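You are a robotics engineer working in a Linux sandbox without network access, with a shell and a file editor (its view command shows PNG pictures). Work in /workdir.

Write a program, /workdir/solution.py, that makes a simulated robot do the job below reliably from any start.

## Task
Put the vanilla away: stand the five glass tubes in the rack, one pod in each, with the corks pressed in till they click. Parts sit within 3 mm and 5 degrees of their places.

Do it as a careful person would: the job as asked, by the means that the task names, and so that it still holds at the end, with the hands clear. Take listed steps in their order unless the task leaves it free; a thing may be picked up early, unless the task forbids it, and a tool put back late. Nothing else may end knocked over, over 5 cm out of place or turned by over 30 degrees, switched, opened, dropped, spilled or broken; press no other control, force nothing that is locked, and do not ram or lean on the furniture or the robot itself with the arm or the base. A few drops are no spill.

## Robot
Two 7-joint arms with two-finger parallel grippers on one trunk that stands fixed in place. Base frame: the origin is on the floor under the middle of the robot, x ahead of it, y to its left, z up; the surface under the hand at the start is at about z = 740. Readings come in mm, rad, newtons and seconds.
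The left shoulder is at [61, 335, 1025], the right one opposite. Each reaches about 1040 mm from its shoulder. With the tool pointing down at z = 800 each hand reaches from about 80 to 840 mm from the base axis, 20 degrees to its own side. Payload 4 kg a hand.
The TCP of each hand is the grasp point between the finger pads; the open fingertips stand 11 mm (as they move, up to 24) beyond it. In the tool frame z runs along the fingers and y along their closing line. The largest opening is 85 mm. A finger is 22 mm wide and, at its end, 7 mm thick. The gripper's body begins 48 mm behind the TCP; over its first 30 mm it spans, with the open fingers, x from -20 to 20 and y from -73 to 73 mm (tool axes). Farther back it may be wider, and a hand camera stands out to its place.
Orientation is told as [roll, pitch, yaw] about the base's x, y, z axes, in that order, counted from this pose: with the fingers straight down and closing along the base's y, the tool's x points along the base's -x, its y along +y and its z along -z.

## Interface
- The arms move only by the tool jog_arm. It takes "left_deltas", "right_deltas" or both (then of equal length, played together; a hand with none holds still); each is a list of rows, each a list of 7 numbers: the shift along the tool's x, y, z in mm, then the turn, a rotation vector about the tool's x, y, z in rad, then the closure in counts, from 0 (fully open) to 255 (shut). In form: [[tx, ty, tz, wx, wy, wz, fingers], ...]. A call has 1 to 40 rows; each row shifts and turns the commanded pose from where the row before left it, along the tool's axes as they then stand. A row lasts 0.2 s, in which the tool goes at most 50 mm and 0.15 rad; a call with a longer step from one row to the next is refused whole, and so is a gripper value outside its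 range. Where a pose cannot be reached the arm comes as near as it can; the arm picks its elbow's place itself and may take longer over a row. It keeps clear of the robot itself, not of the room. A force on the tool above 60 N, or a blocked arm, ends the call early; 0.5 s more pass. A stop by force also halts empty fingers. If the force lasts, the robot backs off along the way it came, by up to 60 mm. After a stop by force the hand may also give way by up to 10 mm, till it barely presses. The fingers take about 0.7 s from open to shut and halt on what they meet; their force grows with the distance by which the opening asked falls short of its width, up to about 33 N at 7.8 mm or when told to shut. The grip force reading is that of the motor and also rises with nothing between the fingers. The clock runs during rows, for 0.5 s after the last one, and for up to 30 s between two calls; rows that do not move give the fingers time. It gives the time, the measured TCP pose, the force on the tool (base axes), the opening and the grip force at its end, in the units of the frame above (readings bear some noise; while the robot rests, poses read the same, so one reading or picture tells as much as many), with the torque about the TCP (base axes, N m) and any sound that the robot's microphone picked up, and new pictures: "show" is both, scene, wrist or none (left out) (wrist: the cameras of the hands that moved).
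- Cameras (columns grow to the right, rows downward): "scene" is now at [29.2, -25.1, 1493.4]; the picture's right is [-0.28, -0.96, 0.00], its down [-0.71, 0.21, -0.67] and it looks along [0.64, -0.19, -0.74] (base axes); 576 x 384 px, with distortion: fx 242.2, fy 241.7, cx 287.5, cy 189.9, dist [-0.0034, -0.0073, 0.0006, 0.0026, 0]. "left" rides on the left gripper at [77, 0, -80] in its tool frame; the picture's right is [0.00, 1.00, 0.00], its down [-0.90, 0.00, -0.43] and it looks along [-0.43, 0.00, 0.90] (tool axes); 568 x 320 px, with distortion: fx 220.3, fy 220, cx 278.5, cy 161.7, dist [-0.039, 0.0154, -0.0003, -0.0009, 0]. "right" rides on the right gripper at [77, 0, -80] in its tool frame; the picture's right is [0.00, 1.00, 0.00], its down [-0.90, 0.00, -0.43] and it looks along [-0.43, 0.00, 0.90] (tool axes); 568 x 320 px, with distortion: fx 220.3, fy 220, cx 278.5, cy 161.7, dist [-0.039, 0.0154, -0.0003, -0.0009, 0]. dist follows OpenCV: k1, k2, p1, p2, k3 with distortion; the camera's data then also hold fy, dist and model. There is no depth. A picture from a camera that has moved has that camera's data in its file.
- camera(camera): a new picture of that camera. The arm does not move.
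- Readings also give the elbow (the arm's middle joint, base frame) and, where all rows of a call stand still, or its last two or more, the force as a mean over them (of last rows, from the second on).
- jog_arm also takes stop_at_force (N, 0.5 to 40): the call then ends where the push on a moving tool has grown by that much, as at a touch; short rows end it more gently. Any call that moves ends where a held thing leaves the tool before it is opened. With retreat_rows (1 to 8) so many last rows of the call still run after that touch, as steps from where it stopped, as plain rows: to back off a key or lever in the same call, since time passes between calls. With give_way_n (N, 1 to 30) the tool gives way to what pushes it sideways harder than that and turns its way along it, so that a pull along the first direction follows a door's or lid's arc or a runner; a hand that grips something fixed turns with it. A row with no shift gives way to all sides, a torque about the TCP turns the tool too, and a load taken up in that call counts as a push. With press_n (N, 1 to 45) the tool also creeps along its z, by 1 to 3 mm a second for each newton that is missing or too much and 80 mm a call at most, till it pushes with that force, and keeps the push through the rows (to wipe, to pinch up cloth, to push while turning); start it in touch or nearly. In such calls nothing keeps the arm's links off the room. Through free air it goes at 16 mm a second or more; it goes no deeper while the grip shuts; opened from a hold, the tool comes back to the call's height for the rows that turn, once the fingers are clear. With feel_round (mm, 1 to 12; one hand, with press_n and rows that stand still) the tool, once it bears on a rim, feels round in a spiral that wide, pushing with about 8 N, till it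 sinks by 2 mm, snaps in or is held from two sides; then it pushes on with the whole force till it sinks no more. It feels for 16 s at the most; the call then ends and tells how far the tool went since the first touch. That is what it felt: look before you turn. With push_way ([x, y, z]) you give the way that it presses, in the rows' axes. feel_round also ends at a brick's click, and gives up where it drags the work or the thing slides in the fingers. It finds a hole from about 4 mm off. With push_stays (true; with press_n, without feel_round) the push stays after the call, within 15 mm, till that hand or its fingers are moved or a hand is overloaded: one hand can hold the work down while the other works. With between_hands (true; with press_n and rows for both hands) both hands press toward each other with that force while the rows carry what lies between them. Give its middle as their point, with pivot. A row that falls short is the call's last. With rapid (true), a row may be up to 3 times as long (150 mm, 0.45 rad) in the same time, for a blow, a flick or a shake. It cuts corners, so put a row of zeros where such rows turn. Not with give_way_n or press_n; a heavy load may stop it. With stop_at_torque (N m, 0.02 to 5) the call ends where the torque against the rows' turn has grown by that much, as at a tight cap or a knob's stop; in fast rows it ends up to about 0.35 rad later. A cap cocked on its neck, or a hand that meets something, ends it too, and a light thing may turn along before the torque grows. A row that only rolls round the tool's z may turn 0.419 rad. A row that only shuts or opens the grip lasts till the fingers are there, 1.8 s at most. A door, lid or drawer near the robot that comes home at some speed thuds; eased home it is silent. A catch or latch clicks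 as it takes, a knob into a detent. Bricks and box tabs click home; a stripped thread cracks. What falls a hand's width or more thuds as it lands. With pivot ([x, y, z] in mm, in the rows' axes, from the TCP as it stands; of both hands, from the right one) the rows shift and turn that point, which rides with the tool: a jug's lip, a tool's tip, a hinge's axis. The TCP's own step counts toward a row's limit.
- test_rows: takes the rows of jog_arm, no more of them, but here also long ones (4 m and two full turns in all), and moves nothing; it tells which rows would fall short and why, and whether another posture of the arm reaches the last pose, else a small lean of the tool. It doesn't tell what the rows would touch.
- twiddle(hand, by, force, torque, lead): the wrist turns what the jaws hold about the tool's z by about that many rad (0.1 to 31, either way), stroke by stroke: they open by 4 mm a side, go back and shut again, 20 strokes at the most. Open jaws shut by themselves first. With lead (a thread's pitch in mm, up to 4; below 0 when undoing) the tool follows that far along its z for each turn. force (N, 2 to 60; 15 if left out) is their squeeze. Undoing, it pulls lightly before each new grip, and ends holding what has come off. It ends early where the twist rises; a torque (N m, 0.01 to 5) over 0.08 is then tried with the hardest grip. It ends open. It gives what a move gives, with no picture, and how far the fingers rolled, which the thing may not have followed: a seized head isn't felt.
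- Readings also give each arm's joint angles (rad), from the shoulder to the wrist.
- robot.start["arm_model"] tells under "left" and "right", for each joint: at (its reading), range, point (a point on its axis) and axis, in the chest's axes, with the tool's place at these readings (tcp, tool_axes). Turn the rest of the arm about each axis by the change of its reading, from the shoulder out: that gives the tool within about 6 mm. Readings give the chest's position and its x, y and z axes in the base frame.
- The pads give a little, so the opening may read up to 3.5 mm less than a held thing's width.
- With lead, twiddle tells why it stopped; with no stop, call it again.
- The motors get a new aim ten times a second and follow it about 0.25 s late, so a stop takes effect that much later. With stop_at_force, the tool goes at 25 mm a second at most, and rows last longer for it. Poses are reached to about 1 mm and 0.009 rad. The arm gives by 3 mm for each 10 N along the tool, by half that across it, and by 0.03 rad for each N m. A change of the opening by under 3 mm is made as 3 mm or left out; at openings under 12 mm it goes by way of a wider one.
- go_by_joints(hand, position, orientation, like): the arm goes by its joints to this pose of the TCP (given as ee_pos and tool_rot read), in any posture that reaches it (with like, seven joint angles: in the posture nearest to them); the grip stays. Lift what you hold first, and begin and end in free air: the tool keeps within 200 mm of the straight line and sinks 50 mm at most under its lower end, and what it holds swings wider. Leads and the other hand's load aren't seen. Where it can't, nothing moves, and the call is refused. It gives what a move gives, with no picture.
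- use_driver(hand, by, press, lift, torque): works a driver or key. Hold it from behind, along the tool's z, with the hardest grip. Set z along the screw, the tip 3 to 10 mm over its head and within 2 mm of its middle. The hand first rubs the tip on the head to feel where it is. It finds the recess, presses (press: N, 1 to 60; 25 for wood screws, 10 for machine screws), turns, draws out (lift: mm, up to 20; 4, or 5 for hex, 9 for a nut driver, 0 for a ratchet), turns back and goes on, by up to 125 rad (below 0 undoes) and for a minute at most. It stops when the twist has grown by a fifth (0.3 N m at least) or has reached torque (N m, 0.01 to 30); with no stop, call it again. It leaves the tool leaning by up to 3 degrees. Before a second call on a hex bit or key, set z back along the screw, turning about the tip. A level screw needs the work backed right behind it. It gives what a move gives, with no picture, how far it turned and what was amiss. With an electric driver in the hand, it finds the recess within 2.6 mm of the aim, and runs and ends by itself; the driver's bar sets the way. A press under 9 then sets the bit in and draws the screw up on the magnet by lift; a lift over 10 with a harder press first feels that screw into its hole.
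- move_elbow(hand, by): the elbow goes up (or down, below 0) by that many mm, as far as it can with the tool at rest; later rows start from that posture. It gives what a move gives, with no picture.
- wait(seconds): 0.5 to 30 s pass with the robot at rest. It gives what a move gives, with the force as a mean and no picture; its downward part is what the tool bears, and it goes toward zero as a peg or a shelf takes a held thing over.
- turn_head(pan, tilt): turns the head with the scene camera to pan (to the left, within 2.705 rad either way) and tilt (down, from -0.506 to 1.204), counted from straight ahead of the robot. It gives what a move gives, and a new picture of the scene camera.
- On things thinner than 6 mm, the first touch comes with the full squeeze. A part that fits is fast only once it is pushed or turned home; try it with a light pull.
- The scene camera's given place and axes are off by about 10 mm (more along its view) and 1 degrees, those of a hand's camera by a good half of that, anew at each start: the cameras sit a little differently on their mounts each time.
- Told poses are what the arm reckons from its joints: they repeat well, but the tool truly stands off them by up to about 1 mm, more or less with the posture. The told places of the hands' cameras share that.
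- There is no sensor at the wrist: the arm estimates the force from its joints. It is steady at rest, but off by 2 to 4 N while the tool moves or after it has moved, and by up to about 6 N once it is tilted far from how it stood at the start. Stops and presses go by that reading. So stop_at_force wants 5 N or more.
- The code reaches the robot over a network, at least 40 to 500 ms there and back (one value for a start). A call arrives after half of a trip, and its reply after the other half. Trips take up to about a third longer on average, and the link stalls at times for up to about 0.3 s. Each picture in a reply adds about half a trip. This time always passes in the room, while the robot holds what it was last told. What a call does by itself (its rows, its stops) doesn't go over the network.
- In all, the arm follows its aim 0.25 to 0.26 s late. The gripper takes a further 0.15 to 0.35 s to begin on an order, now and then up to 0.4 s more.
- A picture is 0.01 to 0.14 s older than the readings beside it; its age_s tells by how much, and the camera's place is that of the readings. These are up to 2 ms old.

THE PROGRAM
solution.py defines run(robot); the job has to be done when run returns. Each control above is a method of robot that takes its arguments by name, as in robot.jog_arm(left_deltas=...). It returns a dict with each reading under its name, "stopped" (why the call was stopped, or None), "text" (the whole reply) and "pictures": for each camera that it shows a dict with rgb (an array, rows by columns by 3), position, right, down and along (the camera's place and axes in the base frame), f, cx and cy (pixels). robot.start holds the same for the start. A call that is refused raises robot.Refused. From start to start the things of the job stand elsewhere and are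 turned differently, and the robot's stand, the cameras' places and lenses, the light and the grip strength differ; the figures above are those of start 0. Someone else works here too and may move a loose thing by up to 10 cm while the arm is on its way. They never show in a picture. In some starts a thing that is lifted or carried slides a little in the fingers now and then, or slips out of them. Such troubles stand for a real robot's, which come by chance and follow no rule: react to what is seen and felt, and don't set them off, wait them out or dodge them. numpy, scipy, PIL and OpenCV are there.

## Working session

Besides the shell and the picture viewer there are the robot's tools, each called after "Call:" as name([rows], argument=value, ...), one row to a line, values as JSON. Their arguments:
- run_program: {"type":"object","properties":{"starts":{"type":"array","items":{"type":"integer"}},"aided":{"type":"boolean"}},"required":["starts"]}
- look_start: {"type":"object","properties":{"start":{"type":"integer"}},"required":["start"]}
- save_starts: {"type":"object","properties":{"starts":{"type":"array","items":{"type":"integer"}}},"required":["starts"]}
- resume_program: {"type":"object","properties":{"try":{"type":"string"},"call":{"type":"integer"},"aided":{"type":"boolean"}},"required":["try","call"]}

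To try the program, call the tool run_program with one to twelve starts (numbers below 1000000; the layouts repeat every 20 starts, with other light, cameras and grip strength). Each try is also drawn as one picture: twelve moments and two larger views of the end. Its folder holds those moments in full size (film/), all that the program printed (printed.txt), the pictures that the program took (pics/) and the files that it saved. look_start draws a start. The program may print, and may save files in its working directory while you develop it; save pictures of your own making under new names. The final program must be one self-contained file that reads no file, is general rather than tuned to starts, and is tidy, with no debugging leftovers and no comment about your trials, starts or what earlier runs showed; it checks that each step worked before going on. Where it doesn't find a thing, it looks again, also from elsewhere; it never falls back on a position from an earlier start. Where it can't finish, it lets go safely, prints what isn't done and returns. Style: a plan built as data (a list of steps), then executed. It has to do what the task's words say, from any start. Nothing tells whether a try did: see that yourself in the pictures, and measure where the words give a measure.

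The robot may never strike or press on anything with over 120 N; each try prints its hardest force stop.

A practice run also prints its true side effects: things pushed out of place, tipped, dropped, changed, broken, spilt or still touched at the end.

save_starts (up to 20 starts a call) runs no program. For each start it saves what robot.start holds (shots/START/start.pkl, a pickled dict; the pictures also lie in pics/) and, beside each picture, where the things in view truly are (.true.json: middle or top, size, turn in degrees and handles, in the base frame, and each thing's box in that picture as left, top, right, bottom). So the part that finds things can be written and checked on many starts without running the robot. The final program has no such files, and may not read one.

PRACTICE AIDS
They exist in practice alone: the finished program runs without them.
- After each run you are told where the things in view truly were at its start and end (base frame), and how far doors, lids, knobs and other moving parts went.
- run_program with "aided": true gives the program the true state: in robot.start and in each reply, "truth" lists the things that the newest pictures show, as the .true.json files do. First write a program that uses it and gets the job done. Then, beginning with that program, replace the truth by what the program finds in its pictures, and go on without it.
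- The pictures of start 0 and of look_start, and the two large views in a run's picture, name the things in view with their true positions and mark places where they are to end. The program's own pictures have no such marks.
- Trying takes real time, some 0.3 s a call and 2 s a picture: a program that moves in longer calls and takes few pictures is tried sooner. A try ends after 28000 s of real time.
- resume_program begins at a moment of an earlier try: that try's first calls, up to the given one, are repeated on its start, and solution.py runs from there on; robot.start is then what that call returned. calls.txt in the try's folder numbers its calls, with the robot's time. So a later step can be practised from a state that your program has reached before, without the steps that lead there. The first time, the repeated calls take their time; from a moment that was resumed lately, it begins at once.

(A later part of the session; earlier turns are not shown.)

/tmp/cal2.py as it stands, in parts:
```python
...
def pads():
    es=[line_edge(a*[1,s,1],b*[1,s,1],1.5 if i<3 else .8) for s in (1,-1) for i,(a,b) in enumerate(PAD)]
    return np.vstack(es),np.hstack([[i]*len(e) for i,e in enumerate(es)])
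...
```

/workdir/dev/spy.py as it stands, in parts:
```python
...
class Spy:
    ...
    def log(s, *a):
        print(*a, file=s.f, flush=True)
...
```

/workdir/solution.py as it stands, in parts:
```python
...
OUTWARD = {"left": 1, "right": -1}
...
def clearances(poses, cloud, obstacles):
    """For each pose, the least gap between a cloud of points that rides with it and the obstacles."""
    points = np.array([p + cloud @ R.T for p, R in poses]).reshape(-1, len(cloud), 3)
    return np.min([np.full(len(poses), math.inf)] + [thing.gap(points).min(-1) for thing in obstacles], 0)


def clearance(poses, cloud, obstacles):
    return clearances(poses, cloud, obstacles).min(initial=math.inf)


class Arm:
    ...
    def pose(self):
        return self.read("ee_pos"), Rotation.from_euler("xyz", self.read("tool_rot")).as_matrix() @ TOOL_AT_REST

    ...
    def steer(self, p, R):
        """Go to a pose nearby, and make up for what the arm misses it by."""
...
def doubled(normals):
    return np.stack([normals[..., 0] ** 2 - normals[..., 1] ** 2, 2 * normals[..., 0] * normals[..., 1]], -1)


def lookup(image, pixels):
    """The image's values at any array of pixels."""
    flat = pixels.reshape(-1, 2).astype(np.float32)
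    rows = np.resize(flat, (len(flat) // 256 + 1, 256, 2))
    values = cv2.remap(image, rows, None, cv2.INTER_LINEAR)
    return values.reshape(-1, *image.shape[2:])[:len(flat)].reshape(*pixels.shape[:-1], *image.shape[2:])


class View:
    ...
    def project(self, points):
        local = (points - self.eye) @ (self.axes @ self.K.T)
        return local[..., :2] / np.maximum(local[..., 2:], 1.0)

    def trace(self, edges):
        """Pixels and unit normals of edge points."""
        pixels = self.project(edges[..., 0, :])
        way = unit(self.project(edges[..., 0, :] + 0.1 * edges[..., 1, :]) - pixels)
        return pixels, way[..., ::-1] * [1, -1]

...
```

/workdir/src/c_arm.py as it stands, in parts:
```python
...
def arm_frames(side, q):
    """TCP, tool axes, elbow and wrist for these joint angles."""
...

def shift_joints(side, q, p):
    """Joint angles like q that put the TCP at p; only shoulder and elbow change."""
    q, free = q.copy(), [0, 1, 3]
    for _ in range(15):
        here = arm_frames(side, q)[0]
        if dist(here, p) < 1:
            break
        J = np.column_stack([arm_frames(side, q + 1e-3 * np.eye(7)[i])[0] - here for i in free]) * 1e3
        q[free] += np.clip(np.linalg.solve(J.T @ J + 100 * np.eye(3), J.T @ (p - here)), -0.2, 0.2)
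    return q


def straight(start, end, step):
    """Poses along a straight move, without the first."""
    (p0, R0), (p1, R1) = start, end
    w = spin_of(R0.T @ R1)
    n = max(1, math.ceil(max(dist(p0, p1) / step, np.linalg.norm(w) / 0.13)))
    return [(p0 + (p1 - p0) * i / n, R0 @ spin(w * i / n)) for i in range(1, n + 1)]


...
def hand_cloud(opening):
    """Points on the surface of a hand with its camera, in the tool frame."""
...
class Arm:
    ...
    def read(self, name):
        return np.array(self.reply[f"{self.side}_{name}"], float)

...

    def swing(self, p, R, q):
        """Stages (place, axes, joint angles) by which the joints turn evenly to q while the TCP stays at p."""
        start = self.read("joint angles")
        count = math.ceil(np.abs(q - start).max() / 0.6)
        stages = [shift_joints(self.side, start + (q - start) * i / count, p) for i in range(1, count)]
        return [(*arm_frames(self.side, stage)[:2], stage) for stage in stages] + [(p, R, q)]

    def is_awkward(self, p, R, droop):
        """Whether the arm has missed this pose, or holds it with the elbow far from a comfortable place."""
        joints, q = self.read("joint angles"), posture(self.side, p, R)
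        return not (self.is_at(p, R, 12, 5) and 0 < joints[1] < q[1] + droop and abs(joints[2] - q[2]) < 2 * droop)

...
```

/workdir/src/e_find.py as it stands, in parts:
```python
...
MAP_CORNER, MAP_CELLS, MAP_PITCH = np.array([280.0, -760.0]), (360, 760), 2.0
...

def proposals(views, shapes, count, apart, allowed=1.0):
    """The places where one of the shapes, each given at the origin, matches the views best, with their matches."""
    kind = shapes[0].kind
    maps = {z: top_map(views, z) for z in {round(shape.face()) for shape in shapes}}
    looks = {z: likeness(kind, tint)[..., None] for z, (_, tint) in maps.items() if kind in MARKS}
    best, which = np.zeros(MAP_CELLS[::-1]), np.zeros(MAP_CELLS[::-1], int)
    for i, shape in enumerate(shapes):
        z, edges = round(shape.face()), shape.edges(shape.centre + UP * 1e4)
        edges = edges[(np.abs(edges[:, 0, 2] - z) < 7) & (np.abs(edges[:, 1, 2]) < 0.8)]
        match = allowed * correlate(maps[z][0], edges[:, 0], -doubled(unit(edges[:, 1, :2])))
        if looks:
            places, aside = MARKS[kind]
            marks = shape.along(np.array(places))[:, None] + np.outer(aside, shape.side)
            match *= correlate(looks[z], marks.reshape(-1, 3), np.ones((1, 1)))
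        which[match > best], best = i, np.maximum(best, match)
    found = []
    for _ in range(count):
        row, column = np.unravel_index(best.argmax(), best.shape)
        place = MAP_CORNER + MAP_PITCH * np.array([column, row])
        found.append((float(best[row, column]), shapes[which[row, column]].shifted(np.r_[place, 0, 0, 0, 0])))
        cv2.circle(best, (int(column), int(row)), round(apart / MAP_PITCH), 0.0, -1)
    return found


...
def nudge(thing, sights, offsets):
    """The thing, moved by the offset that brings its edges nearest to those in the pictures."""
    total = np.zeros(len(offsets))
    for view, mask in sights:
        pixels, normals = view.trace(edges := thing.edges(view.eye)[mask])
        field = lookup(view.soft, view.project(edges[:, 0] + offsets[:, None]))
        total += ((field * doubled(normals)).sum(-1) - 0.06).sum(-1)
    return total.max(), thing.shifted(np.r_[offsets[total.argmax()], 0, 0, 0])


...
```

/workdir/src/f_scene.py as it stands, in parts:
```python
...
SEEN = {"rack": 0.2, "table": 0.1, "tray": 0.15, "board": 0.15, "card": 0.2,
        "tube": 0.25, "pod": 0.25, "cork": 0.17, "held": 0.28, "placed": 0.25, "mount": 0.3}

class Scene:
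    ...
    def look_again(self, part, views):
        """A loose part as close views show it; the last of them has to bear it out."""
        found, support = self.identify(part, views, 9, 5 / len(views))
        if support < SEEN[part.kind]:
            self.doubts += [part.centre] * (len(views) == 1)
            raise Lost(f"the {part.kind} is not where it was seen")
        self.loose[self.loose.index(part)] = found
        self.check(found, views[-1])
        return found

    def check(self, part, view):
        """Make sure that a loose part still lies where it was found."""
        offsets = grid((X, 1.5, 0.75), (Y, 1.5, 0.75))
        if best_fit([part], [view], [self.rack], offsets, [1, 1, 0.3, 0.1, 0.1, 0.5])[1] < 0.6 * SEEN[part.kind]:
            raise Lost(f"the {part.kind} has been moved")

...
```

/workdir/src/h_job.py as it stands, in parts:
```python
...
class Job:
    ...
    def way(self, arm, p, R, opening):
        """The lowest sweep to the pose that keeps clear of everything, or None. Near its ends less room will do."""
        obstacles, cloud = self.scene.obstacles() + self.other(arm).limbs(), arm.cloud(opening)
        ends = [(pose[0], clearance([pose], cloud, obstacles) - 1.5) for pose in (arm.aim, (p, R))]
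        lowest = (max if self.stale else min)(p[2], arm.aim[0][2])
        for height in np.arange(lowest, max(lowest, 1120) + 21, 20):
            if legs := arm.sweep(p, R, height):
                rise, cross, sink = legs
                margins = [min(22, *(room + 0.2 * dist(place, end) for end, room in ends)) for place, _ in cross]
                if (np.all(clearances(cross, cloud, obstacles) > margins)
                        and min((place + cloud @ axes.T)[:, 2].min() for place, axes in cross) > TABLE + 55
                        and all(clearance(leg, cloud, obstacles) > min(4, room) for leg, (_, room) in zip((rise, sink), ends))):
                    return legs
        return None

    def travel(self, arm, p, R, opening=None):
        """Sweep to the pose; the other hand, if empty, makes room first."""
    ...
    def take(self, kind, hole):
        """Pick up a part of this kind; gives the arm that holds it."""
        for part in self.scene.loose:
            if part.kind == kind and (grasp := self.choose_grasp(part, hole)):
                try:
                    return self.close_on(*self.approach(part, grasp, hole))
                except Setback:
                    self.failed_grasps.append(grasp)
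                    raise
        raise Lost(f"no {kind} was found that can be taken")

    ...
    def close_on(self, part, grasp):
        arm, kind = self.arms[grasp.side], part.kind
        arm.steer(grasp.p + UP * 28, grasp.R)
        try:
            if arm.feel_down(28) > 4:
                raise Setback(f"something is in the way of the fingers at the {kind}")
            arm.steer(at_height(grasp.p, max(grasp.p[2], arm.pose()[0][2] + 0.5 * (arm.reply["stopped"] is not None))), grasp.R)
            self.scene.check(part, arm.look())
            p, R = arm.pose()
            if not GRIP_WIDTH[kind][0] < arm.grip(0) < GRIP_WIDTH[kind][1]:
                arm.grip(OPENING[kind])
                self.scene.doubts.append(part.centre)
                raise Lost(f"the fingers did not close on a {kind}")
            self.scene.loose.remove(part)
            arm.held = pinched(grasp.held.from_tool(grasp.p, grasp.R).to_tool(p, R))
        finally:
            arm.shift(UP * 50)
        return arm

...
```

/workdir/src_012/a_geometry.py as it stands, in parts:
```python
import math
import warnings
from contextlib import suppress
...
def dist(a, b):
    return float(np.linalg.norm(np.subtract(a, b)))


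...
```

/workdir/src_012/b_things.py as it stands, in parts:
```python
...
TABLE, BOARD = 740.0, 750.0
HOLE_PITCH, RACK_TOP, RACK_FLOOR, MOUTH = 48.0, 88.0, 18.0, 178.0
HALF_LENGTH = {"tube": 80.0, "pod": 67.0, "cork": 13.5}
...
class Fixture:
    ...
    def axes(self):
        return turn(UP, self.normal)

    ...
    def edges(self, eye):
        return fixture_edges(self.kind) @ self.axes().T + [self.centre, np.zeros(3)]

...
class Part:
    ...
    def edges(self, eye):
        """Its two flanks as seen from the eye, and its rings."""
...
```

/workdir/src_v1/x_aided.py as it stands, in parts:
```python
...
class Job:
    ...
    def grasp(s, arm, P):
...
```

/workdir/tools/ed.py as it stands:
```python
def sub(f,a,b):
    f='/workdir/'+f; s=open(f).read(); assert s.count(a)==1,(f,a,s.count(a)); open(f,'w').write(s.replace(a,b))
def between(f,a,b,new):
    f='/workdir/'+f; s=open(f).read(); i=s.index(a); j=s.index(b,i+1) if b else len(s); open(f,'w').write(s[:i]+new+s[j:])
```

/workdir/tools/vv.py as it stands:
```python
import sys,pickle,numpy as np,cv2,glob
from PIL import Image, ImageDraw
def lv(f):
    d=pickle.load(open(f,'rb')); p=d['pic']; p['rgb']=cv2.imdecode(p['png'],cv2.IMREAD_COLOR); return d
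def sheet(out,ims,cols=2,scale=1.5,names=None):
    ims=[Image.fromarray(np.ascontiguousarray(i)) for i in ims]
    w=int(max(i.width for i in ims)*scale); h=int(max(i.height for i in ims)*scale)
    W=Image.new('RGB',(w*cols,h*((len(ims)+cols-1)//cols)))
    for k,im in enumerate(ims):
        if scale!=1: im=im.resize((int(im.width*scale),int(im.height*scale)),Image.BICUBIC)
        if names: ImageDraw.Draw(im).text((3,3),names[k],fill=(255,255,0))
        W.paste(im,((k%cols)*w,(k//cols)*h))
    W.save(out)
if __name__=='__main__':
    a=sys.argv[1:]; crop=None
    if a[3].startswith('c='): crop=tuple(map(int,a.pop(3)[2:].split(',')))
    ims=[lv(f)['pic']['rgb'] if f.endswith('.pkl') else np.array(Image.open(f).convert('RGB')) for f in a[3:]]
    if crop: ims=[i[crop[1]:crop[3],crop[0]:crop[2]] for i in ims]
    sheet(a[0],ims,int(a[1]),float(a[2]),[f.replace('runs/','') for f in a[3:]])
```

```bash
cd /workdir && grep -h "heard thud" runs/01[125]_*/printed.txt runs/022_*/printed.txt | sed 's/.*call [0-9]* //' | sed 's/tube [0-9]/tube/' | sort | uniq -c; cat > /tmp/v31.py <<'EOF'
import glob,re,numpy as np
np.set_printoptions(precision=2,suppress=True,linewidth=200)
for who in ('look_again','check'):
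  for kind in ('cork','pod','tube'):
    pos={0:[],1:[]};neg={0:[],1:[]}
    for f in glob.glob('/workdir/runs/01[25]_*/log.txt')+glob.glob('/workdir/runs/022_*/log.txt'):
        n=0; tag=''
        for l in open(f):
            if l.startswith(('STEP','TROUBLE')): n=0
            if ' PIC ' in l: tag=l.split()[2]
            m=re.match(rf'FIT {who} {kind} (-?[\d.]+) .*? err \[(.*?)\]',l)
            if m:
                e=np.linalg.norm([float(x) for x in m[2].split()][:2]); k=min(n,1) if who=='look_again' else int(tag=='closeon')
                (pos if e<5 else neg)[k].append((float(m[1]),f[14:25],round(e))); n+=1
    for k in (0,1):
        print(who,kind,k,len(pos[k]),'pos low',np.sort([p[0] for p in pos[k]])[:12],'neg',[(p[0],p[2]) for p in sorted(neg[k])[::-1][:14]])
EOF
python /tmp/v31.py; grep -A1 REFUSED runs/022_start87/log.txt | cut -c1-330 | head -40
```

```text
      2 put a pod in tube insert
      2 set a cork in tube lineup
look_again cork 0 191 pos low [0.15 0.16 0.17 0.18 0.18 0.18 0.19 0.19 0.19 0.19 0.19 0.19] neg [(0.35, 583), (0.24, 6), (0.17, 10), (0.16, 10), (0.14, 6), (0.11, 475)]
look_again cork 1 193 pos low [0.19 0.2  0.2  0.21 0.21 0.22 0.22 0.22 0.22 0.22 0.22 0.22] neg [(0.19, 575), (0.18, 574), (0.14, 89)]
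look_again pod 0 178 pos low [0.5  0.51 0.52 0.52 0.52 0.53 0.53 0.53 0.54 0.55 0.55 0.55] neg []
look_again pod 1 178 pos low [0.55 0.55 0.56 0.56 0.56 0.57 0.57 0.58 0.58 0.58 0.58 0.58] neg []
look_again tube 0 192 pos low [0.28 0.31 0.33 0.33 0.34 0.35 0.36 0.36 0.38 0.39 0.39 0.39] neg [(0.47, 5), (0.35, 6), (0.34, 7), (0.33, 8), (0.29, 12), (0.29, 6), (0.26, 14), (0.25, 9), (0.24, 21), (0.24, 9), (0.23, 11), (0.22, 28), (0.22, 9), (0.21, 20)]
look_again tube 1 201 pos low [0.23 0.23 0.25 0.27 0.28 0.28 0.28 0.28 0.29 0.3  0.31 0.32] neg [(0.31, 5), (0.29, 5), (0.2, 88), (0.18, 12), (0.15, 26)]
check cork 0 382 pos low [0.15 0.17 0.17 0.17 0.18 0.18 0.18 0.18 0.19 0.19 0.19 0.19] neg [(0.35, 583), (0.24, 6), (0.17, 10), (0.15, 574), (0.15, 573)]
check cork 1 186 pos low [0.18 0.22 0.24 0.24 0.25 0.26 0.26 0.27 0.27 0.27 0.27 0.28] neg [(0.09, 574), (0.05, 96), (0.03, 94), (0.01, 52), (0.01, 72)]
check pod 0 356 pos low [0.5  0.51 0.53 0.53 0.53 0.53 0.53 0.54 0.54 0.55 0.55 0.55] neg []
check pod 1 178 pos low [0.54 0.57 0.58 0.58 0.58 0.58 0.58 0.59 0.59 0.59 0.59 0.59] neg []
check tube 0 391 pos low [0.06 0.23 0.28 0.31 0.32 0.33 0.33 0.34 0.35 0.36 0.36 0.36] neg [(0.47, 5), (0.36, 6), (0.34, 8), (0.34, 7), (0.29, 12), (0.28, 6), (0.26, 14), (0.13, 7), (0.07, 6)]
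check tube 1 178 pos low [0.33 0.33 0.35 0.36 0.38 0.41 0.46 0.46 0.47 0.47 0.48 0.48] neg []
REFUSED go_by_joints it found no way there; nothing moved {'hand': 'right', 'position': [305.71492615318147, -36.41480974412963, 1109.7438197167924], 'orientation': [0.875902781260355, 1.2783568765680706, -1.7082127254632837], 'like': [-0.04679413802513595, -0.3796374941932274, -1.3441810333891537, 2.6772678432303114, -0.9482889
REFUSED go_by_joints it found no way there; nothing moved {'hand': 'right', 'position': [305.71492615318147, -36.41480974412963, 1116.7438197167924], 'orientation': [0.875902781260355, 1.2783568765680706, -1.7082127254632837], 'like': [-0.04679413802513595, -0.3796374941932274, -1.3441810333891537, 2.6772678432303114, -0.9482889
REFUSED go_by_joints it found no way there; nothing moved {'hand': 'right', 'position': [305.71492615318147, -36.41480974412963, 1123.7438197167924], 'orientation': [0.875902781260355, 1.2783568765680706, -1.7082127254632837], 'like': [-0.04679413802513595, -0.3796374941932274, -1.3441810333891537, 2.6772678432303114, -0.9482889
REFUSED go_by_joints it found no way there; nothing moved {'hand': 'right', 'position': [305.71492615318147, -36.41480974412963, 1130.7438197167924], 'orientation': [0.875902781260355, 1.2783568765680706, -1.7082127254632837], 'like': [-0.04679413802513595, -0.3796374941932274, -1.3441810333891537, 2.6772678432303114, -0.9482889
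REFUSED go_by_joints it found no way there; nothing moved {'hand': 'right', 'position': [305.71492615318147, -36.41480974412963, 1137.7438197167924], 'orientation': [0.875902781260355, 1.2783568765680706, -1.7082127254632837], 'like': [-0.04679413802513595, -0.3796374941932274, -1.3441810333891537, 2.6772678432303114, -0.9482889
REFUSED go_by_joints it found no way there; nothing moved {'hand': 'right', 'position': [306.64397753875784, -36.443069486194915, 1109.957972871546], 'orientation': [1.744761140228614, 0.5062737407493181, -1.259250132812738], 'like': [-0.5116935020033091, -1.4732034532386757, -1.4383620667783077, 2.56183660933062, -0.61857788354
REFUSED go_by_joints it found no way there; nothing moved {'hand': 'right', 'position': [306.64397753875784, -36.443069486194915, 1116.957972871546], 'orientation': [1.744761140228614, 0.5062737407493181, -1.259250132812738], 'like': [-0.5116935020033091, -1.4732034532386757, -1.4383620667783077, 2.56183660933062, -0.61857788354
REFUSED go_by_joints it found no way there; nothing moved {'hand': 'right', 'position': [306.64397753875784, -36.443069486194915, 1123.957972871546], 'orientation': [1.744761140228614, 0.5062737407493181, -1.259250132812738], 'like': [-0.5116935020033091, -1.4732034532386757, -1.4383620667783077, 2.56183660933062, -0.61857788354
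REFUSED go_by_joints it found no way there; nothing moved {'hand': 'right', 'position': [306.64397753875784, -36.443069486194915, 1130.957972871546], 'orientation': [1.744761140228614, 0.5062737407493181, -1.259250132812738], 'like': [-0.5116935020033091, -1.4732034532386757, -1.4383620667783077, 2.56183660933062, -0.61857788354
REFUSED go_by_joints it found no way there; nothing moved {'hand': 'right', 'position': [306.64397753875784, -36.443069486194915, 1137.957972871546], 'orientation': [1.744761140228614, 0.5062737407493181, -1.259250132812738], 'like': [-0.5116935020033091, -1.4732034532386757, -1.4383620667783077, 2.56183660933062, -0.61857788354
REFUSED go_by_joints it found no way there; nothing moved {'hand': 'right', 'position': [271.8648923875098, -15.461197692075473, 1091.8364690208598], 'orientation': [-3.065433424475104, -0.5366355979825501, -2.0597042352198645], 'like': [-0.6042371127257122, 2.9137307095841134, -1.5325431001674614, 2.3422117208800195, -0.2888668
REFUSED go_by_joints it found no way there; nothing moved {'hand': 'right', 'position': [271.8648923875098, -15.461197692075473, 1098.8364690208598], 'orientation': [-3.065433424475104, -0.5366355979825501, -2.0597042352198645], 'like': [-0.6042371127257122, 2.9137307095841134, -1.5325431001674614, 2.3422117208800195, -0.2888668
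REFUSED go_by_joints it found no way there; nothing moved {'hand': 'right', 'position': [271.8648923875098, -15.461197692075473, 1105.8364690208598], 'orientation': [-3.065433424475104, -0.5366355979825501, -2.0597042352198645], 'like': [-0.6042371127257122, 2.9137307095841134, -1.5325431001674614, 2.3422117208800195, -0.2888668
REFUSED go_by_joints it found no way there; nothing moved {'hand': 'right', 'position': [271.8648923875098, -15.461197692075473, 1112.8364690208598], 'orientation': [-3.065433424475104, -0.5366355979825501, -2.0597042352198645], 'like': [-0.6042371127257122, 2.9137307095841134, -1.5325431001674614, 2.3422117208800195, -0.2888668
REFUSED go_by_joints it found no way there; nothing moved {'hand': 'right', 'position': [271.8648923875098, -15.461197692075473, 1119.8364690208598], 'orientation': [-3.065433424475104, -0.5366355979825501, -2.0597042352198645], 'like': [-0.6042371127257122, 2.9137307095841134, -1.5325431001674614, 2.3422117208800195, -0.2888668
  419 753.3 go_ r ease 0 [303.8, 17.7, 1063.9] w 38.9 F [-0.9, 2.6, 1.1] [-0.55, 0.53, -1.56, 1.88, 0.04, 0.8, -0.03]  
```

```bash
cd /workdir && grep -B7 -A7 REFUSED runs/022_start87/log.txt | grep -v REFUSED | cut -c1-200; for s in 81 83 98 99; do echo == $s; grep -B3 -A3 REFUSED runs/022_start$s/log.txt | sed "s/.*'position'/REF /; s/'orientation.*'like'//" | sed -E 's/([0-9]\.[0-9]{2})[0-9]+/\1/g' | cut -c1-170; done
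```

```text
  399 734.3 jog l witness 1 [524.6, 101.7, 973.1] w 10.5 F [3.4, -1.6, 0.5] [-0.62, 0.63, -1.13, 1.92, 0.14, 0.41, 2.31]  
  400 735.4 jog l witness 1 [524.6, 101.7, 973.1] w 10.5 F [3.4, -1.6, 0.5] [-0.62, 0.63, -1.13, 1.92, 0.14, 0.41, 2.31]  
  401 PIC witness left
DARK 0.59 err [ 3.6  1.9 -0. ] 4.0deg foot [ 8.2  1.4 -0.2] (tilt 4)
STEP set a cork in tube 1 cpu 95
  402 738.6 jog r take 18 [441.2, -51.4, 930.3] w 38.9 F [-2.7, 1.5, -1.0] [0.51, 1.08, -0.97, 2.53, -0.96, -2.05, 0.11]  
  403 740.7 jog r ease 6 [440.9, -50.8, 1110.2] w 38.9 F [-1.2, 1.3, -3.2] [0.11, 0.29, -1.25, 2.34, -1.28, -1.27, 0.58]  
  419 753.3 go_ r ease 0 [303.8, 17.7, 1063.9] w 38.9 F [-0.9, 2.6, 1.1] [-0.55, 0.53, -1.56, 1.88, 0.04, 0.8, -0.03]  
  420 755.9 go_ r ease 0 [306.5, -36.1, 1110.2] w 38.9 F [0.1, 2.0, -1.4] [-0.4, 0.32, -1.6, 1.63, 0.36, 1.31, -0.18]  
  421 758.2 jog r ease 7 [305.9, -36.5, 867.4] w 38.9 F [-0.7, 0.8, 0.5] [0.09, 0.54, -1.0, 2.16, 0.81, 0.61, -0.6]  
  422 759.3 jog r take 1 [306.5, -36.5, 868.0] w 38.9 F [-0.3, 0.4, 0.4] [0.1, 0.53, -1.0, 2.16, 0.82, 0.61, -0.6]  
  423 PIC take right
FIT look_again cork 0.51 [433.4 -87.5 753.6] tilt 0 err [ 0.4 -0.5  0.1] 0.0deg foot [ 0.4 -0.5  0.1] (tilt 0)
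FIT check cork 0.51 [433.4 -87.5 753.6] tilt 0 err [ 0.4 -0.5  0.1] 0.0deg foot [ 0.4 -0.5  0.1] (tilt 0)
== 81
  252 450.9 go_ l ease 0 [497.5, 254.4, 1110.0] w 9.2 F [1.8, -0.3, 1.7] [-0.79, -0.2, -0.58, 2.19, 1.97, -0.58, 0.2]  
  253 453.6 go_ l ease 0 [497.4, 254.5, 1110.4] w 9.2 F [3.3, 2.0, 0.3] [-0.91, -0.37, -0.89, 2.33, 1.41, -0.21, 0.77]  
  254 455.9 go_ l ease 0 [497.7, 254.8, 1110.2] w 9.2 F [2.5, -0.1, 0.7] [-1.06, -0.5, -1.2, 2.28, 0.96, 0.07, 1.24]  
REF : [497.82, 254.39, 1109.75], : [-1.33, -1.14, -1.48, 2.12, 0.42, 0.40, 1.74]}
REF : [497.82, 254.39, 1116.75], : [-1.33, -1.14, -1.48, 2.12, 0.42, 0.40, 1.74]}
REF : [497.82, 254.39, 1123.75], : [-1.33, -1.14, -1.48, 2.12, 0.42, 0.40, 1.74]}
REF : [497.82, 254.39, 1130.75], : [-1.33, -1.14, -1.48, 2.12, 0.42, 0.40, 1.74]}
REF : [497.82, 254.39, 1137.75], : [-1.33, -1.14, -1.48, 2.12, 0.42, 0.40, 1.74]}
  260 460.9 go_ l ease 0 [497.3, 254.7, 1110.2] w 9.2 F [1.1, 0.7, -0.7] [-1.5, 0.39, -1.69, 1.87, -0.02, 0.74, 2.24]  
  261 462.5 jog l ease 4 [497.7, 254.2, 971.8] w 9.2 F [2.9, 2.5, 0.9] [-1.16, 0.52, -1.31, 2.17, 0.13, 0.28, 2.24]  
  262 463.4 jog l witness 1 [497.3, 254.6, 971.6] w 9.2 F [3.0, 2.2, 0.8] [-1.16, 0.52, -1.3, 2.17, 0.13, 0.28, 2.23]  
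--
  453 764.0 jog l survey 24 [391.5, 351.0, 980.7] w 85.1 F [1.5, 0.6, -0.5] [-0.27, -0.13, -0.14, 2.31, -0.14, 0.53, 0.23]  
  454 765.9 jog l ease 5 [391.2, 350.2, 1110.9] w 85.1 F [1.9, 1.0, -0.4] [-0.32, -0.27, -0.15, 1.96, -0.13, 1.02, 0.21]  
  455 768.3 go_ l ease 0 [392.0, 350.5, 1110.2] w 85.1 F [2.6, -0.8, 0.7] [-0.78, -0.3, -0.71, 1.92, 0.04, 1.04, 0.03]  
REF : [392.21, 350.45, 1109.98], : [-1.34, -0.68, -1.31, 1.93, 0.14, 1.05, -0.11]}
REF : [392.21, 350.45, 1116.98], : [-1.34, -0.68, -1.31, 1.93, 0.14, 1.05, -0.11]}
REF : [392.21, 350.45, 1123.98], : [-1.34, -0.68, -1.31, 1.93, 0.14, 1.05, -0.11]}
REF : [392.21, 350.45, 1130.98], : [-1.34, -0.68, -1.31, 1.93, 0.14, 1.05, -0.11]}
  460 772.0 go_ l ease 0 [392.0, 350.5, 1138.1] w 85.1 F [1.4, 1.0, 2.3] [-1.36, -0.64, -1.28, 1.84, 0.18, 1.13, -0.07]  
  461 777.6 go_ l ease 0 [417.0, 307.9, 1068.3] w 85.1 F [0.7, -0.6, -0.8] [-1.46, 1.22, -1.82, 1.87, 0.26, 1.06, -0.21]  
  462 780.6 go_ l ease 0 [392.0, 350.9, 1110.4] w 85.1 F [2.9, 0.4, -0.4] [-2.06, 0.41, -2.35, 1.95, 0.46, 1.09, -0.41]  
== 83
STEP set a cork in tube 1 cpu 98
  417 602.7 jog r take 14 [534.3, -199.1, 925.8] w 38.8 F [0.9, -5.4, 2.9] [-0.84, 1.17, -0.94, 2.53, 0.44, -1.01, 1.04]  
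  418 604.7 jog r ease 7 [533.3, -199.7, 1109.6] w 38.8 F [1.7, -4.2, 2.0] [-1.26, 0.74, -1.63, 2.38, 0.01, -0.41, 0.89]  
REF : [453.83, -245.88, 1107.46], : [-1.36, 2.21, -1.75, 2.37, 0.21, 0.11, 0.30]}
REF : [453.83, -245.88, 1114.46], : [-1.36, 2.21, -1.75, 2.37, 0.21, 0.11, 0.30]}
REF : [453.83, -245.88, 1121.46], : [-1.36, 2.21, -1.75, 2.37, 0.21, 0.11, 0.30]}
REF : [453.83, -245.88, 1128.46], : [-1.36, 2.21, -1.75, 2.37, 0.21, 0.11, 0.30]}
REF : [453.83, -245.88, 1135.46], : [-1.36, 2.21, -1.75, 2.37, 0.21, 0.11, 0.30]}
  424 608.9 go_ r ease 0 [451.4, -237.2, 1070.8] w 38.8 F [1.0, -5.7, 3.0] [-1.34, 1.55, -1.82, 2.08, 0.41, 0.62, -0.21]  
  425 612.7 go_ r ease 0 [455.5, -245.5, 1109.9] w 38.8 F [-0.9, -1.3, -0.1] [-1.23, 0.31, -1.87, 1.79, 0.61, 1.12, -0.78]  
  426 614.9 jog r ease 7 [454.4, -245.3, 860.6] w 38.8 F [-0.5, -1.6, -0.1] [-0.23, 0.43, -0.69, 2.33, 1.49, 0.41, -1.75]  
== 98
  32 PIC survey left
  33 59.6 jog r survey 26 [413.6, -329.8, 1018.4] w 85.3 F [0.8, 0.2, -0.6] [-1.04, -0.2, -0.85, 2.16, -0.34, 0.71, 0.38]  
  34 61.1 jog r ease 4 [414.0, -329.9, 1109.9] w 85.3 F [-1.3, -0.7, 0.2] [-1.02, -0.3, -0.71, 1.91, -0.36, 1.05, 0.4]  
REF : [414.38, -329.53, 1109.19], : [-1.43, -0.79, -1.25, 1.86, -0.07, 1.07, 0.08]}
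REF : [414.38, -329.53, 1116.19], : [-1.43, -0.79, -1.25, 1.86, -0.07, 1.07, 0.08]}
REF : [414.38, -329.53, 1123.19], : [-1.43, -0.79, -1.25, 1.86, -0.07, 1.07, 0.08]}
REF : [414.38, -329.53, 1130.19], : [-1.43, -0.79, -1.25, 1.86, -0.07, 1.07, 0.08]}
  39 64.3 go_ r ease 0 [414.3, -330.0, 1137.7] w 85.3 F [0.7, -1.2, -0.9] [-1.46, -0.74, -1.23, 1.77, -0.03, 1.14, 0.11]  
  40 68.9 go_ r ease 0 [431.4, -267.8, 1079.5] w 85.3 F [-0.4, -0.3, -1.2] [-1.35, 0.75, -1.73, 1.8, 0.2, 1.08, -0.18]  
  41 71.2 go_ r ease 0 [413.5, -329.6, 1110.0] w 85.3 F [1.5, 0.0, 1.7] [-1.9, 0.36, -2.25, 1.91, 0.47, 1.08, -0.47]  
== 99
  464 690.6 jog r take 18 [307.2, -294.6, 987.7] w 38.8 F [-0.4, 2.1, -0.2] [-0.39, -0.11, -0.7, 2.16, 0.16, 1.03, -1.44]  
  465 692.2 jog r ease 5 [306.9, -294.6, 1111.0] w 38.8 F [0.0, 0.8, -0.1] [-0.39, -0.22, -0.58, 1.82, 0.08, 1.44, -1.24]  
  466 694.5 go_ r ease 0 [306.8, -294.4, 1109.9] w 38.8 F [-0.4, -0.1, -1.0] [-0.87, -0.22, -1.2, 1.79, 0.23, 1.5, -1.47]  
REF : [307.51, -294.41, 1109.10], : [-1.42, -0.76, -1.74, 1.81, 0.33, 1.56, -1.68]}
REF : [307.51, -294.41, 1116.10], : [-1.42, -0.76, -1.74, 1.81, 0.33, 1.56, -1.68]}
REF : [307.51, -294.41, 1123.10], : [-1.42, -0.76, -1.74, 1.81, 0.33, 1.56, -1.68]}
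REF : [307.51, -294.41, 1130.10], : [-1.42, -0.76, -1.74, 1.81, 0.33, 1.56, -1.68]}
REF : [307.51, -294.41, 1137.10], : [-1.42, -0.76, -1.74, 1.81, 0.33, 1.56, -1.68]}
  472 698.1 go_ r ease 0 [306.7, -294.7, 1109.8] w 38.8 F [-1.2, -0.2, -1.5] [-1.44, 0.35, -2.21, 1.82, 0.48, 1.6, -1.85]  
  473 699.4 jog r ease 4 [306.9, -294.5, 986.5] w 38.8 F [-0.8, 0.1, 0.7] [-1.35, 0.23, -1.92, 2.15, 0.48, 1.13, -1.85]  
  474 701.7 jog r take 3 [306.9, -294.3, 866.4] w 38.8 F [0.6, -0.2, 0.4] [-0.46, 0.35, -1.06, 2.4, 0.81, 0.75, -2.27]  
```

```bash
cd /workdir && cat > /tmp/v32.py <<'EOF'
exec(open('/workdir/tools/lib.py').read())
import re
cases=[]
for run in sorted(glob.glob('/workdir/runs/022_*')):
    seq=[]
    for l in open(run+'/log.txt'):
        m=re.match(r'\s+(\d+) ([\d.]+) (\w+) (\w) (\w*) (\d+) (\[.*?\]) w ([\d.]+) F \[.*?\] (\[.*?\])',l)
        if not m: continue
        if m[5]=='ease': seq.append(m)
        elif seq:
            g=[s for s in seq if s[3]=='go_']
            if g: cases.append(({'l':'left','r':'right'}[seq[0][4]],np.array(eval(seq[0][9])),np.array(eval(g[-1][9])),run[-7:],seq[0][1],[np.array(eval(s[9])) for s in g]))
            seq=[]
def sj(side,q,p,free):
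    q=q.copy()
    for _ in range(15):
        here=arm_frames(side,q)[0]
        if dist(here,p)<1: break
        J=np.column_stack([arm_frames(side,q+1e-3*np.eye(7)[i])[0]-here for i in free])*1e3
        q[free]+=np.clip(np.linalg.solve(J.T@J+DAMP*np.eye(len(free)),J.T@(p-here)),-.2,.2)
    return q
def path(side,qs):
    P=[arm_frames(side,a+(b-a)*t) for a,b in zip(qs,qs[1:]) for t in np.linspace(0,1,8)]
    low=min((f[0]+hand_cloud(40)@f[1].T)[:,2].min() for f in P)
    return max(np.abs(b-a).max() for a,b in zip(qs,qs[1:])), max(dist(f[0],arm_frames(side,qs[-1])[0]) for f in P), low, min(f[2][2] for f in P), min(q[1] for q in qs)
print(len(cases))
for free,DAMP in (([0,1,3],100),([0,1,2,3],100),([0,1,2,3],2000)):
    out=[]
    for side,q0,q1,run,n,_ in cases:
        p=arm_frames(side,q1)[0]; c=math.ceil(np.abs(q1-q0).max()/.6)
        qs=[q0]+[sj(side,q0+(q1-q0)*i/c,p,free) for i in range(1,c)]+[q1]
        out.append(path(side,qs))
    out=np.array(out); print(free,DAMP); print(np.percentile(out,[0,5,50,95,100],axis=0).T)
EOF
python /tmp/v32.py
```

```text
170
[0, 1, 3] 100
[[   0.04    0.37    0.54    1.29    2.01]
 [   1.95    9.01   16.36   68.04  127.76]
 [ 819.14 1026.33 1064.48 1077.07 1081.7 ]
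 [ 645.84 1205.94 1359.21 1419.08 1427.2 ]
 [  -2.69   -0.76    0.22    0.65    0.74]]
[0, 1, 2, 3] 100
[[   0.04    0.36    0.54    0.96    1.07]
 [   1.95    9.01   16.17   50.53  227.19]
 [ 898.83 1026.86 1071.34 1077.74 1081.68]
 [1121.3  1222.65 1406.52 1424.47 1427.2 ]
 [  -0.47   -0.35    0.22    0.67    0.74]]
[0, 1, 2, 3] 2000
[[   0.04    0.36    0.54    0.95    1.05]
 [   1.95    9.01   16.15   50.72  190.53]
 [ 952.65 1027.7  1071.32 1077.73 1081.67]
 [1121.3  1222.65 1405.9  1420.5  1427.2 ]
 [  -0.47   -0.35    0.22    0.67    0.74]]
```

```bash
cd /workdir && sed -i 's/qs=\[q0\]+\[sj(side,q0+(q1-q0)\*i\/c,p,free)/p0=arm_frames(side,q0)[0]; qs=[q0]+[sj(side,q0+(q1-q0)*i\/c,p0+(p-p0)*i\/c,free)/' /tmp/v32.py && cat >> /tmp/v32.py <<'EOF'
    for i in np.argsort(-out[:,1])[:4]: print(cases[i][3:5],out[i],cases[i][1],cases[i][2],arm_frames(*cases[i][:2])[0])
EOF
sed -i 's/max(dist(f\[0\],arm_frames(side,qs\[-1\])\[0\]) for f in P)/max(Limb(arm_frames(side,qs[0])[0],arm_frames(side,qs[-1])[0],0).gap(f[0]) for f in P)/' /tmp/v32.py; python /tmp/v32.py
```

```text
170
[0, 1, 3] 100
[[   0.04    0.37    0.54    1.35    2.01]
 [   0.06    3.36   10.34   66.02   82.23]
 [ 812.22 1021.86 1066.03 1077.94 1082.92]
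 [ 645.84 1196.58 1360.13 1417.64 1427.2 ]
 [  -2.69   -0.82    0.22    0.66    0.74]]
('start81', '454') [   0.57   82.23 1023.73 1391.51   -0.51] [-0.32 -0.27 -0.15  1.96 -0.13  1.02  0.21] [-2.06  0.41 -2.35  1.95  0.46  1.09 -0.41] [ 391.2   350.37 1111.66]
('start83', '34') [   0.55   77.66 1037.07 1404.57   -0.45] [-0.86 -0.26 -0.61  1.91 -0.29  1.03  0.33] [-1.92  0.35 -2.25  1.91  0.45  1.06 -0.44] [ 419.97 -334.92 1112.54]
('start87', '403') [  2.01  76.07 812.22 645.84  -2.69] [ 0.11  0.29 -1.25  2.34 -1.28 -1.27  0.58] [-0.4   0.32 -1.6   1.63  0.36  1.31 -0.18] [ 451.74  -41.95 1107.77]
('start90', '2') [   0.49   75.93 1035.26 1400.33   -0.47] [-0.54 -0.22 -0.39  1.92 -0.17  1.    0.2 ] [-1.91  0.36 -2.25  1.91  0.47  1.07 -0.47] [ 417.6   335.21 1109.23]
[0, 1, 2, 3] 100
[[   0.04    0.36    0.53    0.99    1.12]
 [   0.06    3.39   10.2    53.91  190.96]
 [ 934.44 1022.98 1071.78 1078.64 1082.9 ]
 [1121.3  1222.65 1404.09 1424.63 1427.2 ]
 [  -0.47   -0.38    0.22    0.67    0.74]]
('start87', '403') [   0.79  190.96  934.44 1338.23   -0.01] [ 0.11  0.29 -1.25  2.34 -1.28 -1.27  0.58] [-0.4   0.32 -1.6   1.63  0.36  1.31 -0.18] [ 451.74  -41.95 1107.77]
('start81', '251') [   0.57  101.71  993.42 1402.2    -0.46] [-0.53  0.   -0.33  1.88  2.44 -0.93 -0.29] [-1.5   0.39 -1.69  1.87 -0.02  0.74  2.24] [ 501.42  255.83 1113.25]
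('start98', '480') [   1.     67.75 1009.51 1385.96   -0.45] [-0.51 -0.27 -0.28  1.96 -0.2   1.02  0.3 ] [-2.05  0.41 -2.35  1.95  0.46  1.08 -0.41] [ 395.21  351.3  1109.64]
('start81', '454') [   1.1    66.87 1008.43 1404.52   -0.43] [-0.32 -0.27 -0.15  1.96 -0.13  1.02  0.21] [-2.06  0.41 -2.35  1.95  0.46  1.09 -0.41] [ 391.2   350.37 1111.66]
[0, 1, 2, 3] 2000
[[   0.04    0.36    0.52    1.02    1.17]
 [   0.06    3.41   10.23   54.41   94.18]
 [ 984.09 1023.31 1071.74 1078.63 1082.89]
 [1121.3  1222.65 1404.09 1422.3  1427.2 ]
 [  -0.47   -0.39    0.22    0.67    0.74]]
('start87', '403') [   1.13   94.18  984.09 1337.04   -0.39] [ 0.11  0.29 -1.25  2.34 -1.28 -1.27  0.58] [-0.4   0.32 -1.6   1.63  0.36  1.31 -0.18] [ 451.74  -41.95 1107.77]
('start98', '480') [   0.99   67.13 1009.71 1390.24   -0.46] [-0.51 -0.27 -0.28  1.96 -0.2   1.02  0.3 ] [-2.05  0.41 -2.35  1.95  0.46  1.08 -0.41] [ 395.21  351.3  1109.64]
('start81', '454') [   1.07   67.13 1008.44 1399.9    -0.43] [-0.32 -0.27 -0.15  1.96 -0.13  1.02  0.21] [-2.06  0.41 -2.35  1.95  0.46  1.09 -0.41] [ 391.2   350.37 1111.66]
('start81', '251') [   0.87   66.17 1002.97 1401.03   -0.47] [-0.53  0.   -0.33  1.88  2.44 -0.93 -0.29] [-1.5   0.39 -1.69  1.87 -0.02  0.74  2.24] [ 501.42  255.83 1113.25]
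```

```bash
cd /workdir && (python tools/dry.py 1 4 11 > /tmp/d1.txt 2>&1 & python tools/dry.py 12 15 19 > /tmp/d2.txt 2>&1; wait); cat /tmp/d1.txt /tmp/d2.txt | cut -c1-60
rm -rf src_022; cp -r src src_022; cp dev/spy_plain.py dev/spy.py
cat > /tmp/e4.py <<'EOF'
exec(open('/workdir/tools/ed.py').read())
between('src/c_arm.py','def shift_joints','def straight','''def shift_joints(side, q, p):
    """Joint angles like q that put the TCP at p; only shoulder and elbow change."""
    q = q.copy()
    for _ in range(15):
        here = arm_frames(side, q)[0]
        if dist(here, p) < 1:
            break
        J = np.column_stack([arm_frames(side, q + 1e-3 * step)[0] - here for step in np.eye(7)[:4]]) * 1e3
        q[:4] += np.clip(np.linalg.solve(J.T @ J + 2000 * np.eye(4), J.T @ (p - here)), -0.2, 0.2)
    return q


''')
between('src/c_arm.py','    def swing(self','    def is_awkward','''    def swing(self, p, R, q):
        """Stages (place, axes, joint angles) by which the joints turn evenly to q while the TCP goes straight to p."""
        p0, q0 = self.aim[0], self.read("joint angles")
        shares = np.linspace(0, 1, 1 + math.ceil(np.abs(q - q0).max() / 0.6))[1:-1]
        stages = [shift_joints(self.side, q0 + (q - q0) * t, p0 + (p - p0) * t) for t in shares]
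        return [(*arm_frames(self.side, stage)[:2], stage) for stage in stages] + [(p, R, q)]

''')
sub('src/f_scene.py','"cork": 0.17,','"cork": 0.14,')
sub('src/f_scene.py','< 0.6 * SEEN[part.kind]','< 0.75 * SEEN[part.kind]')
sub('src/f_scene.py','            self.doubts += [part.centre] * (len(views) == 1)\n','')
sub('src/h_job.py','                self.scene.doubts.append(part.centre)\n','')
sub('src/h_job.py','''                except Setback:
                    self.failed_grasps.append(grasp)
''','''                except Setback as trouble:
                    self.failed_grasps.append(grasp)
                    if isinstance(trouble, Lost):
                        self.scene.doubts.append(part.centre)
''')
EOF
python /tmp/e4.py; ./build.sh; (python tools/dry.py 1 4 11 0 7 > /tmp/d1.txt 2>&1 & python tools/dry.py 12 15 19 14 17 > /tmp/d2.txt 2>&1; wait); cat /tmp/d1.txt /tmp/d2.txt | cut -c1-60
```

```text
All five tubes are filled and corked.
1 sim 575 cpu 28 joints 27 [-2,0,0.9] tl t90 sw45 q6=-1.7 [-
All five tubes are filled and corked.
4 sim 619 cpu 28 joints 36 [0,0,1.1] tl t90 sw45 q6=-1.4 [0,
All five tubes are filled and corked.
11 sim 604 cpu 32 joints 35 [-4,0,1.0] tl t90 sw45 q6=-1.6 [
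All five tubes are filled and corked.
12 sim 578 cpu 29 joints 31 [-12,0,1.0] tl t90 sw45 q6=-1.7 
All five tubes are filled and corked.
15 sim 577 cpu 29 joints 31 [3,0,1.1] tl t90 sw45 q6=-1.4 [3
All five tubes are filled and corked.
19 sim 641 cpu 35 joints 41 [-4,0,0.9] tl t90 sw45 q6=-1.6 [
1511 /workdir/solution.py
All five tubes are filled and corked.
1 sim 570 cpu 30 joints 27 [-2,0,0.9] tl t90 sw45 q6=-1.7 [-
All five tubes are filled and corked.
4 sim 623 cpu 29 joints 38 [0,0,1.1] tl t90 sw45 q6=-1.3 [0,
All five tubes are filled and corked.
11 sim 603 cpu 28 joints 35 [-4,0,1.0] tl t90 sw45 q6=-1.6 [
All five tubes are filled and corked.
0 sim 581 cpu 28 joints 32 [-7,0,1.1] tl t90 sw45 q6=-1.5 [-
All five tubes are filled and corked.
7 sim 582 cpu 28 joints 31 [-4,0,1.0] tl t90 sw45 q6=-1.2 [-
All five tubes are filled and corked.
12 sim 574 cpu 31 joints 31 [-12,0,1.0] tl t90 sw45 q6=-1.7 
All five tubes are filled and corked.
15 sim 560 cpu 28 joints 29 [3,0,1.1] tl t90 sw45 q6=-1.4 [3
All five tubes are filled and corked.
19 sim 632 cpu 32 joints 40 [-4,0,0.9] tl t90 sw45 q6=-1.6 [
All five tubes are filled and corked.
14 sim 578 cpu 26 joints 30 [-6,0,1.2] tl t90 sw45 q6=-1.4 [
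set a cork in tube 3: the cork had to be set down to be take
set a cork in tube 4: the fingers did not close on a cork
All five tubes are filled and corked.
17 sim 629 cpu 33 joints 36 [-5,0,1.0] tl t90 sw45 q6=-1.7 [
```

```bash
cd /workdir && awk 'length>120{print FILENAME":"FNR": "length": "$0}' src/*.py; python - <<'EOF'
import ast,re,collections
s=open('/workdir/solution.py').read(); t=ast.parse(s)
names=set()
for n in ast.walk(t):
    if isinstance(n,(ast.FunctionDef,ast.ClassDef)): names.add(n.name)
    if isinstance(n,ast.Name) and isinstance(n.ctx,ast.Store): names.add(n.id)
    if isinstance(n,ast.arg): names.add(n.arg)
    if isinstance(n,ast.alias): names.add(n.asname or n.name)
    if isinstance(n,ast.Attribute) and isinstance(n.ctx,ast.Store): names.add(n.attr)
print([n for n in names if len(re.findall(r'\b'+re.escape(n)+r'\b',s))<2])
for f in ast.walk(t):
    if isinstance(f,ast.FunctionDef):
        st={n.id for n in ast.walk(f) if isinstance(n,ast.Name) and isinstance(n.ctx,ast.Store)}|{a.arg for a in f.args.args}
        ld={n.id for n in ast.walk(f) if isinstance(n,ast.Name) and isinstance(n.ctx,ast.Load)}
        u=st-ld-{'_','self'}
        if u: print(f.name,u)
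EOF
grep -h TROUBLE runs/01[125]_*/log.txt runs/022_*/log.txt | sed -E 's/[0-9]+/N/g' | cut -c1-100 | sort | uniq -c | sort -rn
```

```text
src/g_grasp.py:111: 125:     spots = sorted(product(range(420, 760, 25), range(-450, 451, 25)), key=lambda s: dist(s, (540, OUTWARD[arm.side] * 130)))
src/h_job.py:47: 128:                         and all(clearance(leg, cloud, obstacles) > min(4, room) for leg, (_, room) in zip((rise, sink), ends))):
src/h_job.py:216: 128:             arm.steer(at_height(grasp.p, max(grasp.p[2], arm.pose()[0][2] + 0.5 * (arm.reply["stopped"] is not None))), grasp.R)
['run', 'RACK_FLOOR']
nudge {'pixels'}
edges {'eye'}
     18 TROUBLE Setback no free way for the right hand
     15 TROUBLE Lost the tube is not where it was seen
     11 TROUBLE Setback the left arm does not reach its pose
      6 TROUBLE Setback the cork had to be set down to be taken anew
      6 TROUBLE Lost the cork is not where it was seen
      6 TROUBLE Lost the cork has been moved
      4 TROUBLE Setback the cork met something N mm above its place
      3 TROUBLE Lost the tube has been moved
      3 TROUBLE Lost the cork slipped out of the right hand
      2 TROUBLE Setback the pod met something N mm above its place
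      2 TROUBLE Lost the tube is seen differently at each look
      2 TROUBLE Lost the rack was not found
      2 TROUBLE Lost stopped in row N (left hand): the arm was blocked (upper arm on something outside); the
      2 TROUBLE Lost no tube was found that can be taken
      1 TROUBLE Setback the cork is seen differently at each look
      1 TROUBLE Lost the two cameras disagree about the rack
      1 TROUBLE Lost the tube can't be taken where it lies
      1 TROUBLE Lost the cork is not felt where it should be
```

```bash
cd /workdir && cat > /tmp/e5.py <<'EOF'
exec(open('/workdir/tools/ed.py').read())
sub('src/a_geometry.py','import math\n','''"""Stand five glass tubes in the rack, put a vanilla pod in each, and press the corks in till they click.

The hands' cameras are first calibrated on the rack and on the finger pads. Things are then found by fitting their
outlines to the pictures' edges. Each part is looked at again from near before it is taken, and in the fingers before
it is lowered, by feel, into its place. Lengths are in mm, angles in degrees unless they are joints' or a row's.
"""
import math
''')
sub('src/b_things.py','HOLE_PITCH, RACK_TOP, RACK_FLOOR, MOUTH = 48.0, 88.0, 18.0, 178.0','HOLE_PITCH, RACK_TOP, MOUTH = 48.0, 88.0, 178.0')
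sub('src/e_find.py','''        pixels, normals = view.trace(edges := thing.edges(view.eye)[mask])
        field = lookup(view.soft, view.project(edges[:, 0] + offsets[:, None]))
        total += ((field * doubled(normals)).sum(-1) - 0.06).sum(-1)
''','''        edges = thing.edges(view.eye)[mask]
        field = lookup(view.soft, view.project(edges[:, 0] + offsets[:, None]))
        total += ((field * doubled(view.trace(edges)[1])).sum(-1) - 0.06).sum(-1)
''')
sub('src/e_find.py','def proposals(views, shapes, count, apart, allowed=1.0):','def proposals(views, shapes, count, spacing, allowed=1.0):')
sub('src/e_find.py','round(apart / MAP_PITCH)','round(spacing / MAP_PITCH)')
sub('src/g_grasp.py','''    spots = sorted(product(range(420, 760, 25), range(-450, 451, 25)), key=lambda s: dist(s, (540, OUTWARD[arm.side] * 130)))
    for spot in (at_height(spot, TABLE) for spot in spots):
''','''    spots = [at_height(spot, TABLE) for spot in product(range(420, 760, 25), range(-450, 451, 25))]
    for spot in sorted(spots, key=lambda spot: dist(spot[:2], (540, OUTWARD[arm.side] * 130))):
''')
between('src/h_job.py','''                if (np.all(clearances(cross''','''        return None

    def travel''','''                if (np.all(clearances(cross, cloud, obstacles) > margins)
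                        and min((place + cloud @ axes.T)[:, 2].min() for place, axes in cross) > TABLE + 55
                        and all(clearance(leg, cloud, obstacles) > min(4, room)
                                for leg, (_, room) in zip((rise, sink), ends))):
                    return legs
''')
sub('src/h_job.py','''            arm.steer(at_height(grasp.p, max(grasp.p[2], arm.pose()[0][2] + 0.5 * (arm.reply["stopped"] is not None))), grasp.R)
''','''            lowest = arm.pose()[0][2] + (0.5 if arm.reply["stopped"] else 0.0)
            arm.steer(at_height(grasp.p, max(grasp.p[2], lowest)), grasp.R)
''')
EOF
python /tmp/e5.py; ./build.sh; awk 'length>120{print FILENAME":"FNR": "length": "$0}' solution.py; python tools/dry.py 13 | cut -c1-80; grep -nE "open\(|pickle|truth|start [0-9]|trial|debug" solution.py
```

```text
1519 /workdir/solution.py
All five tubes are filled and corked.
13 sim 652 cpu 30 joints 43 [7,0,1.1] tl t90 sw45 q6=-1.6 [7,0,1.0] tl t90 sw45 
```

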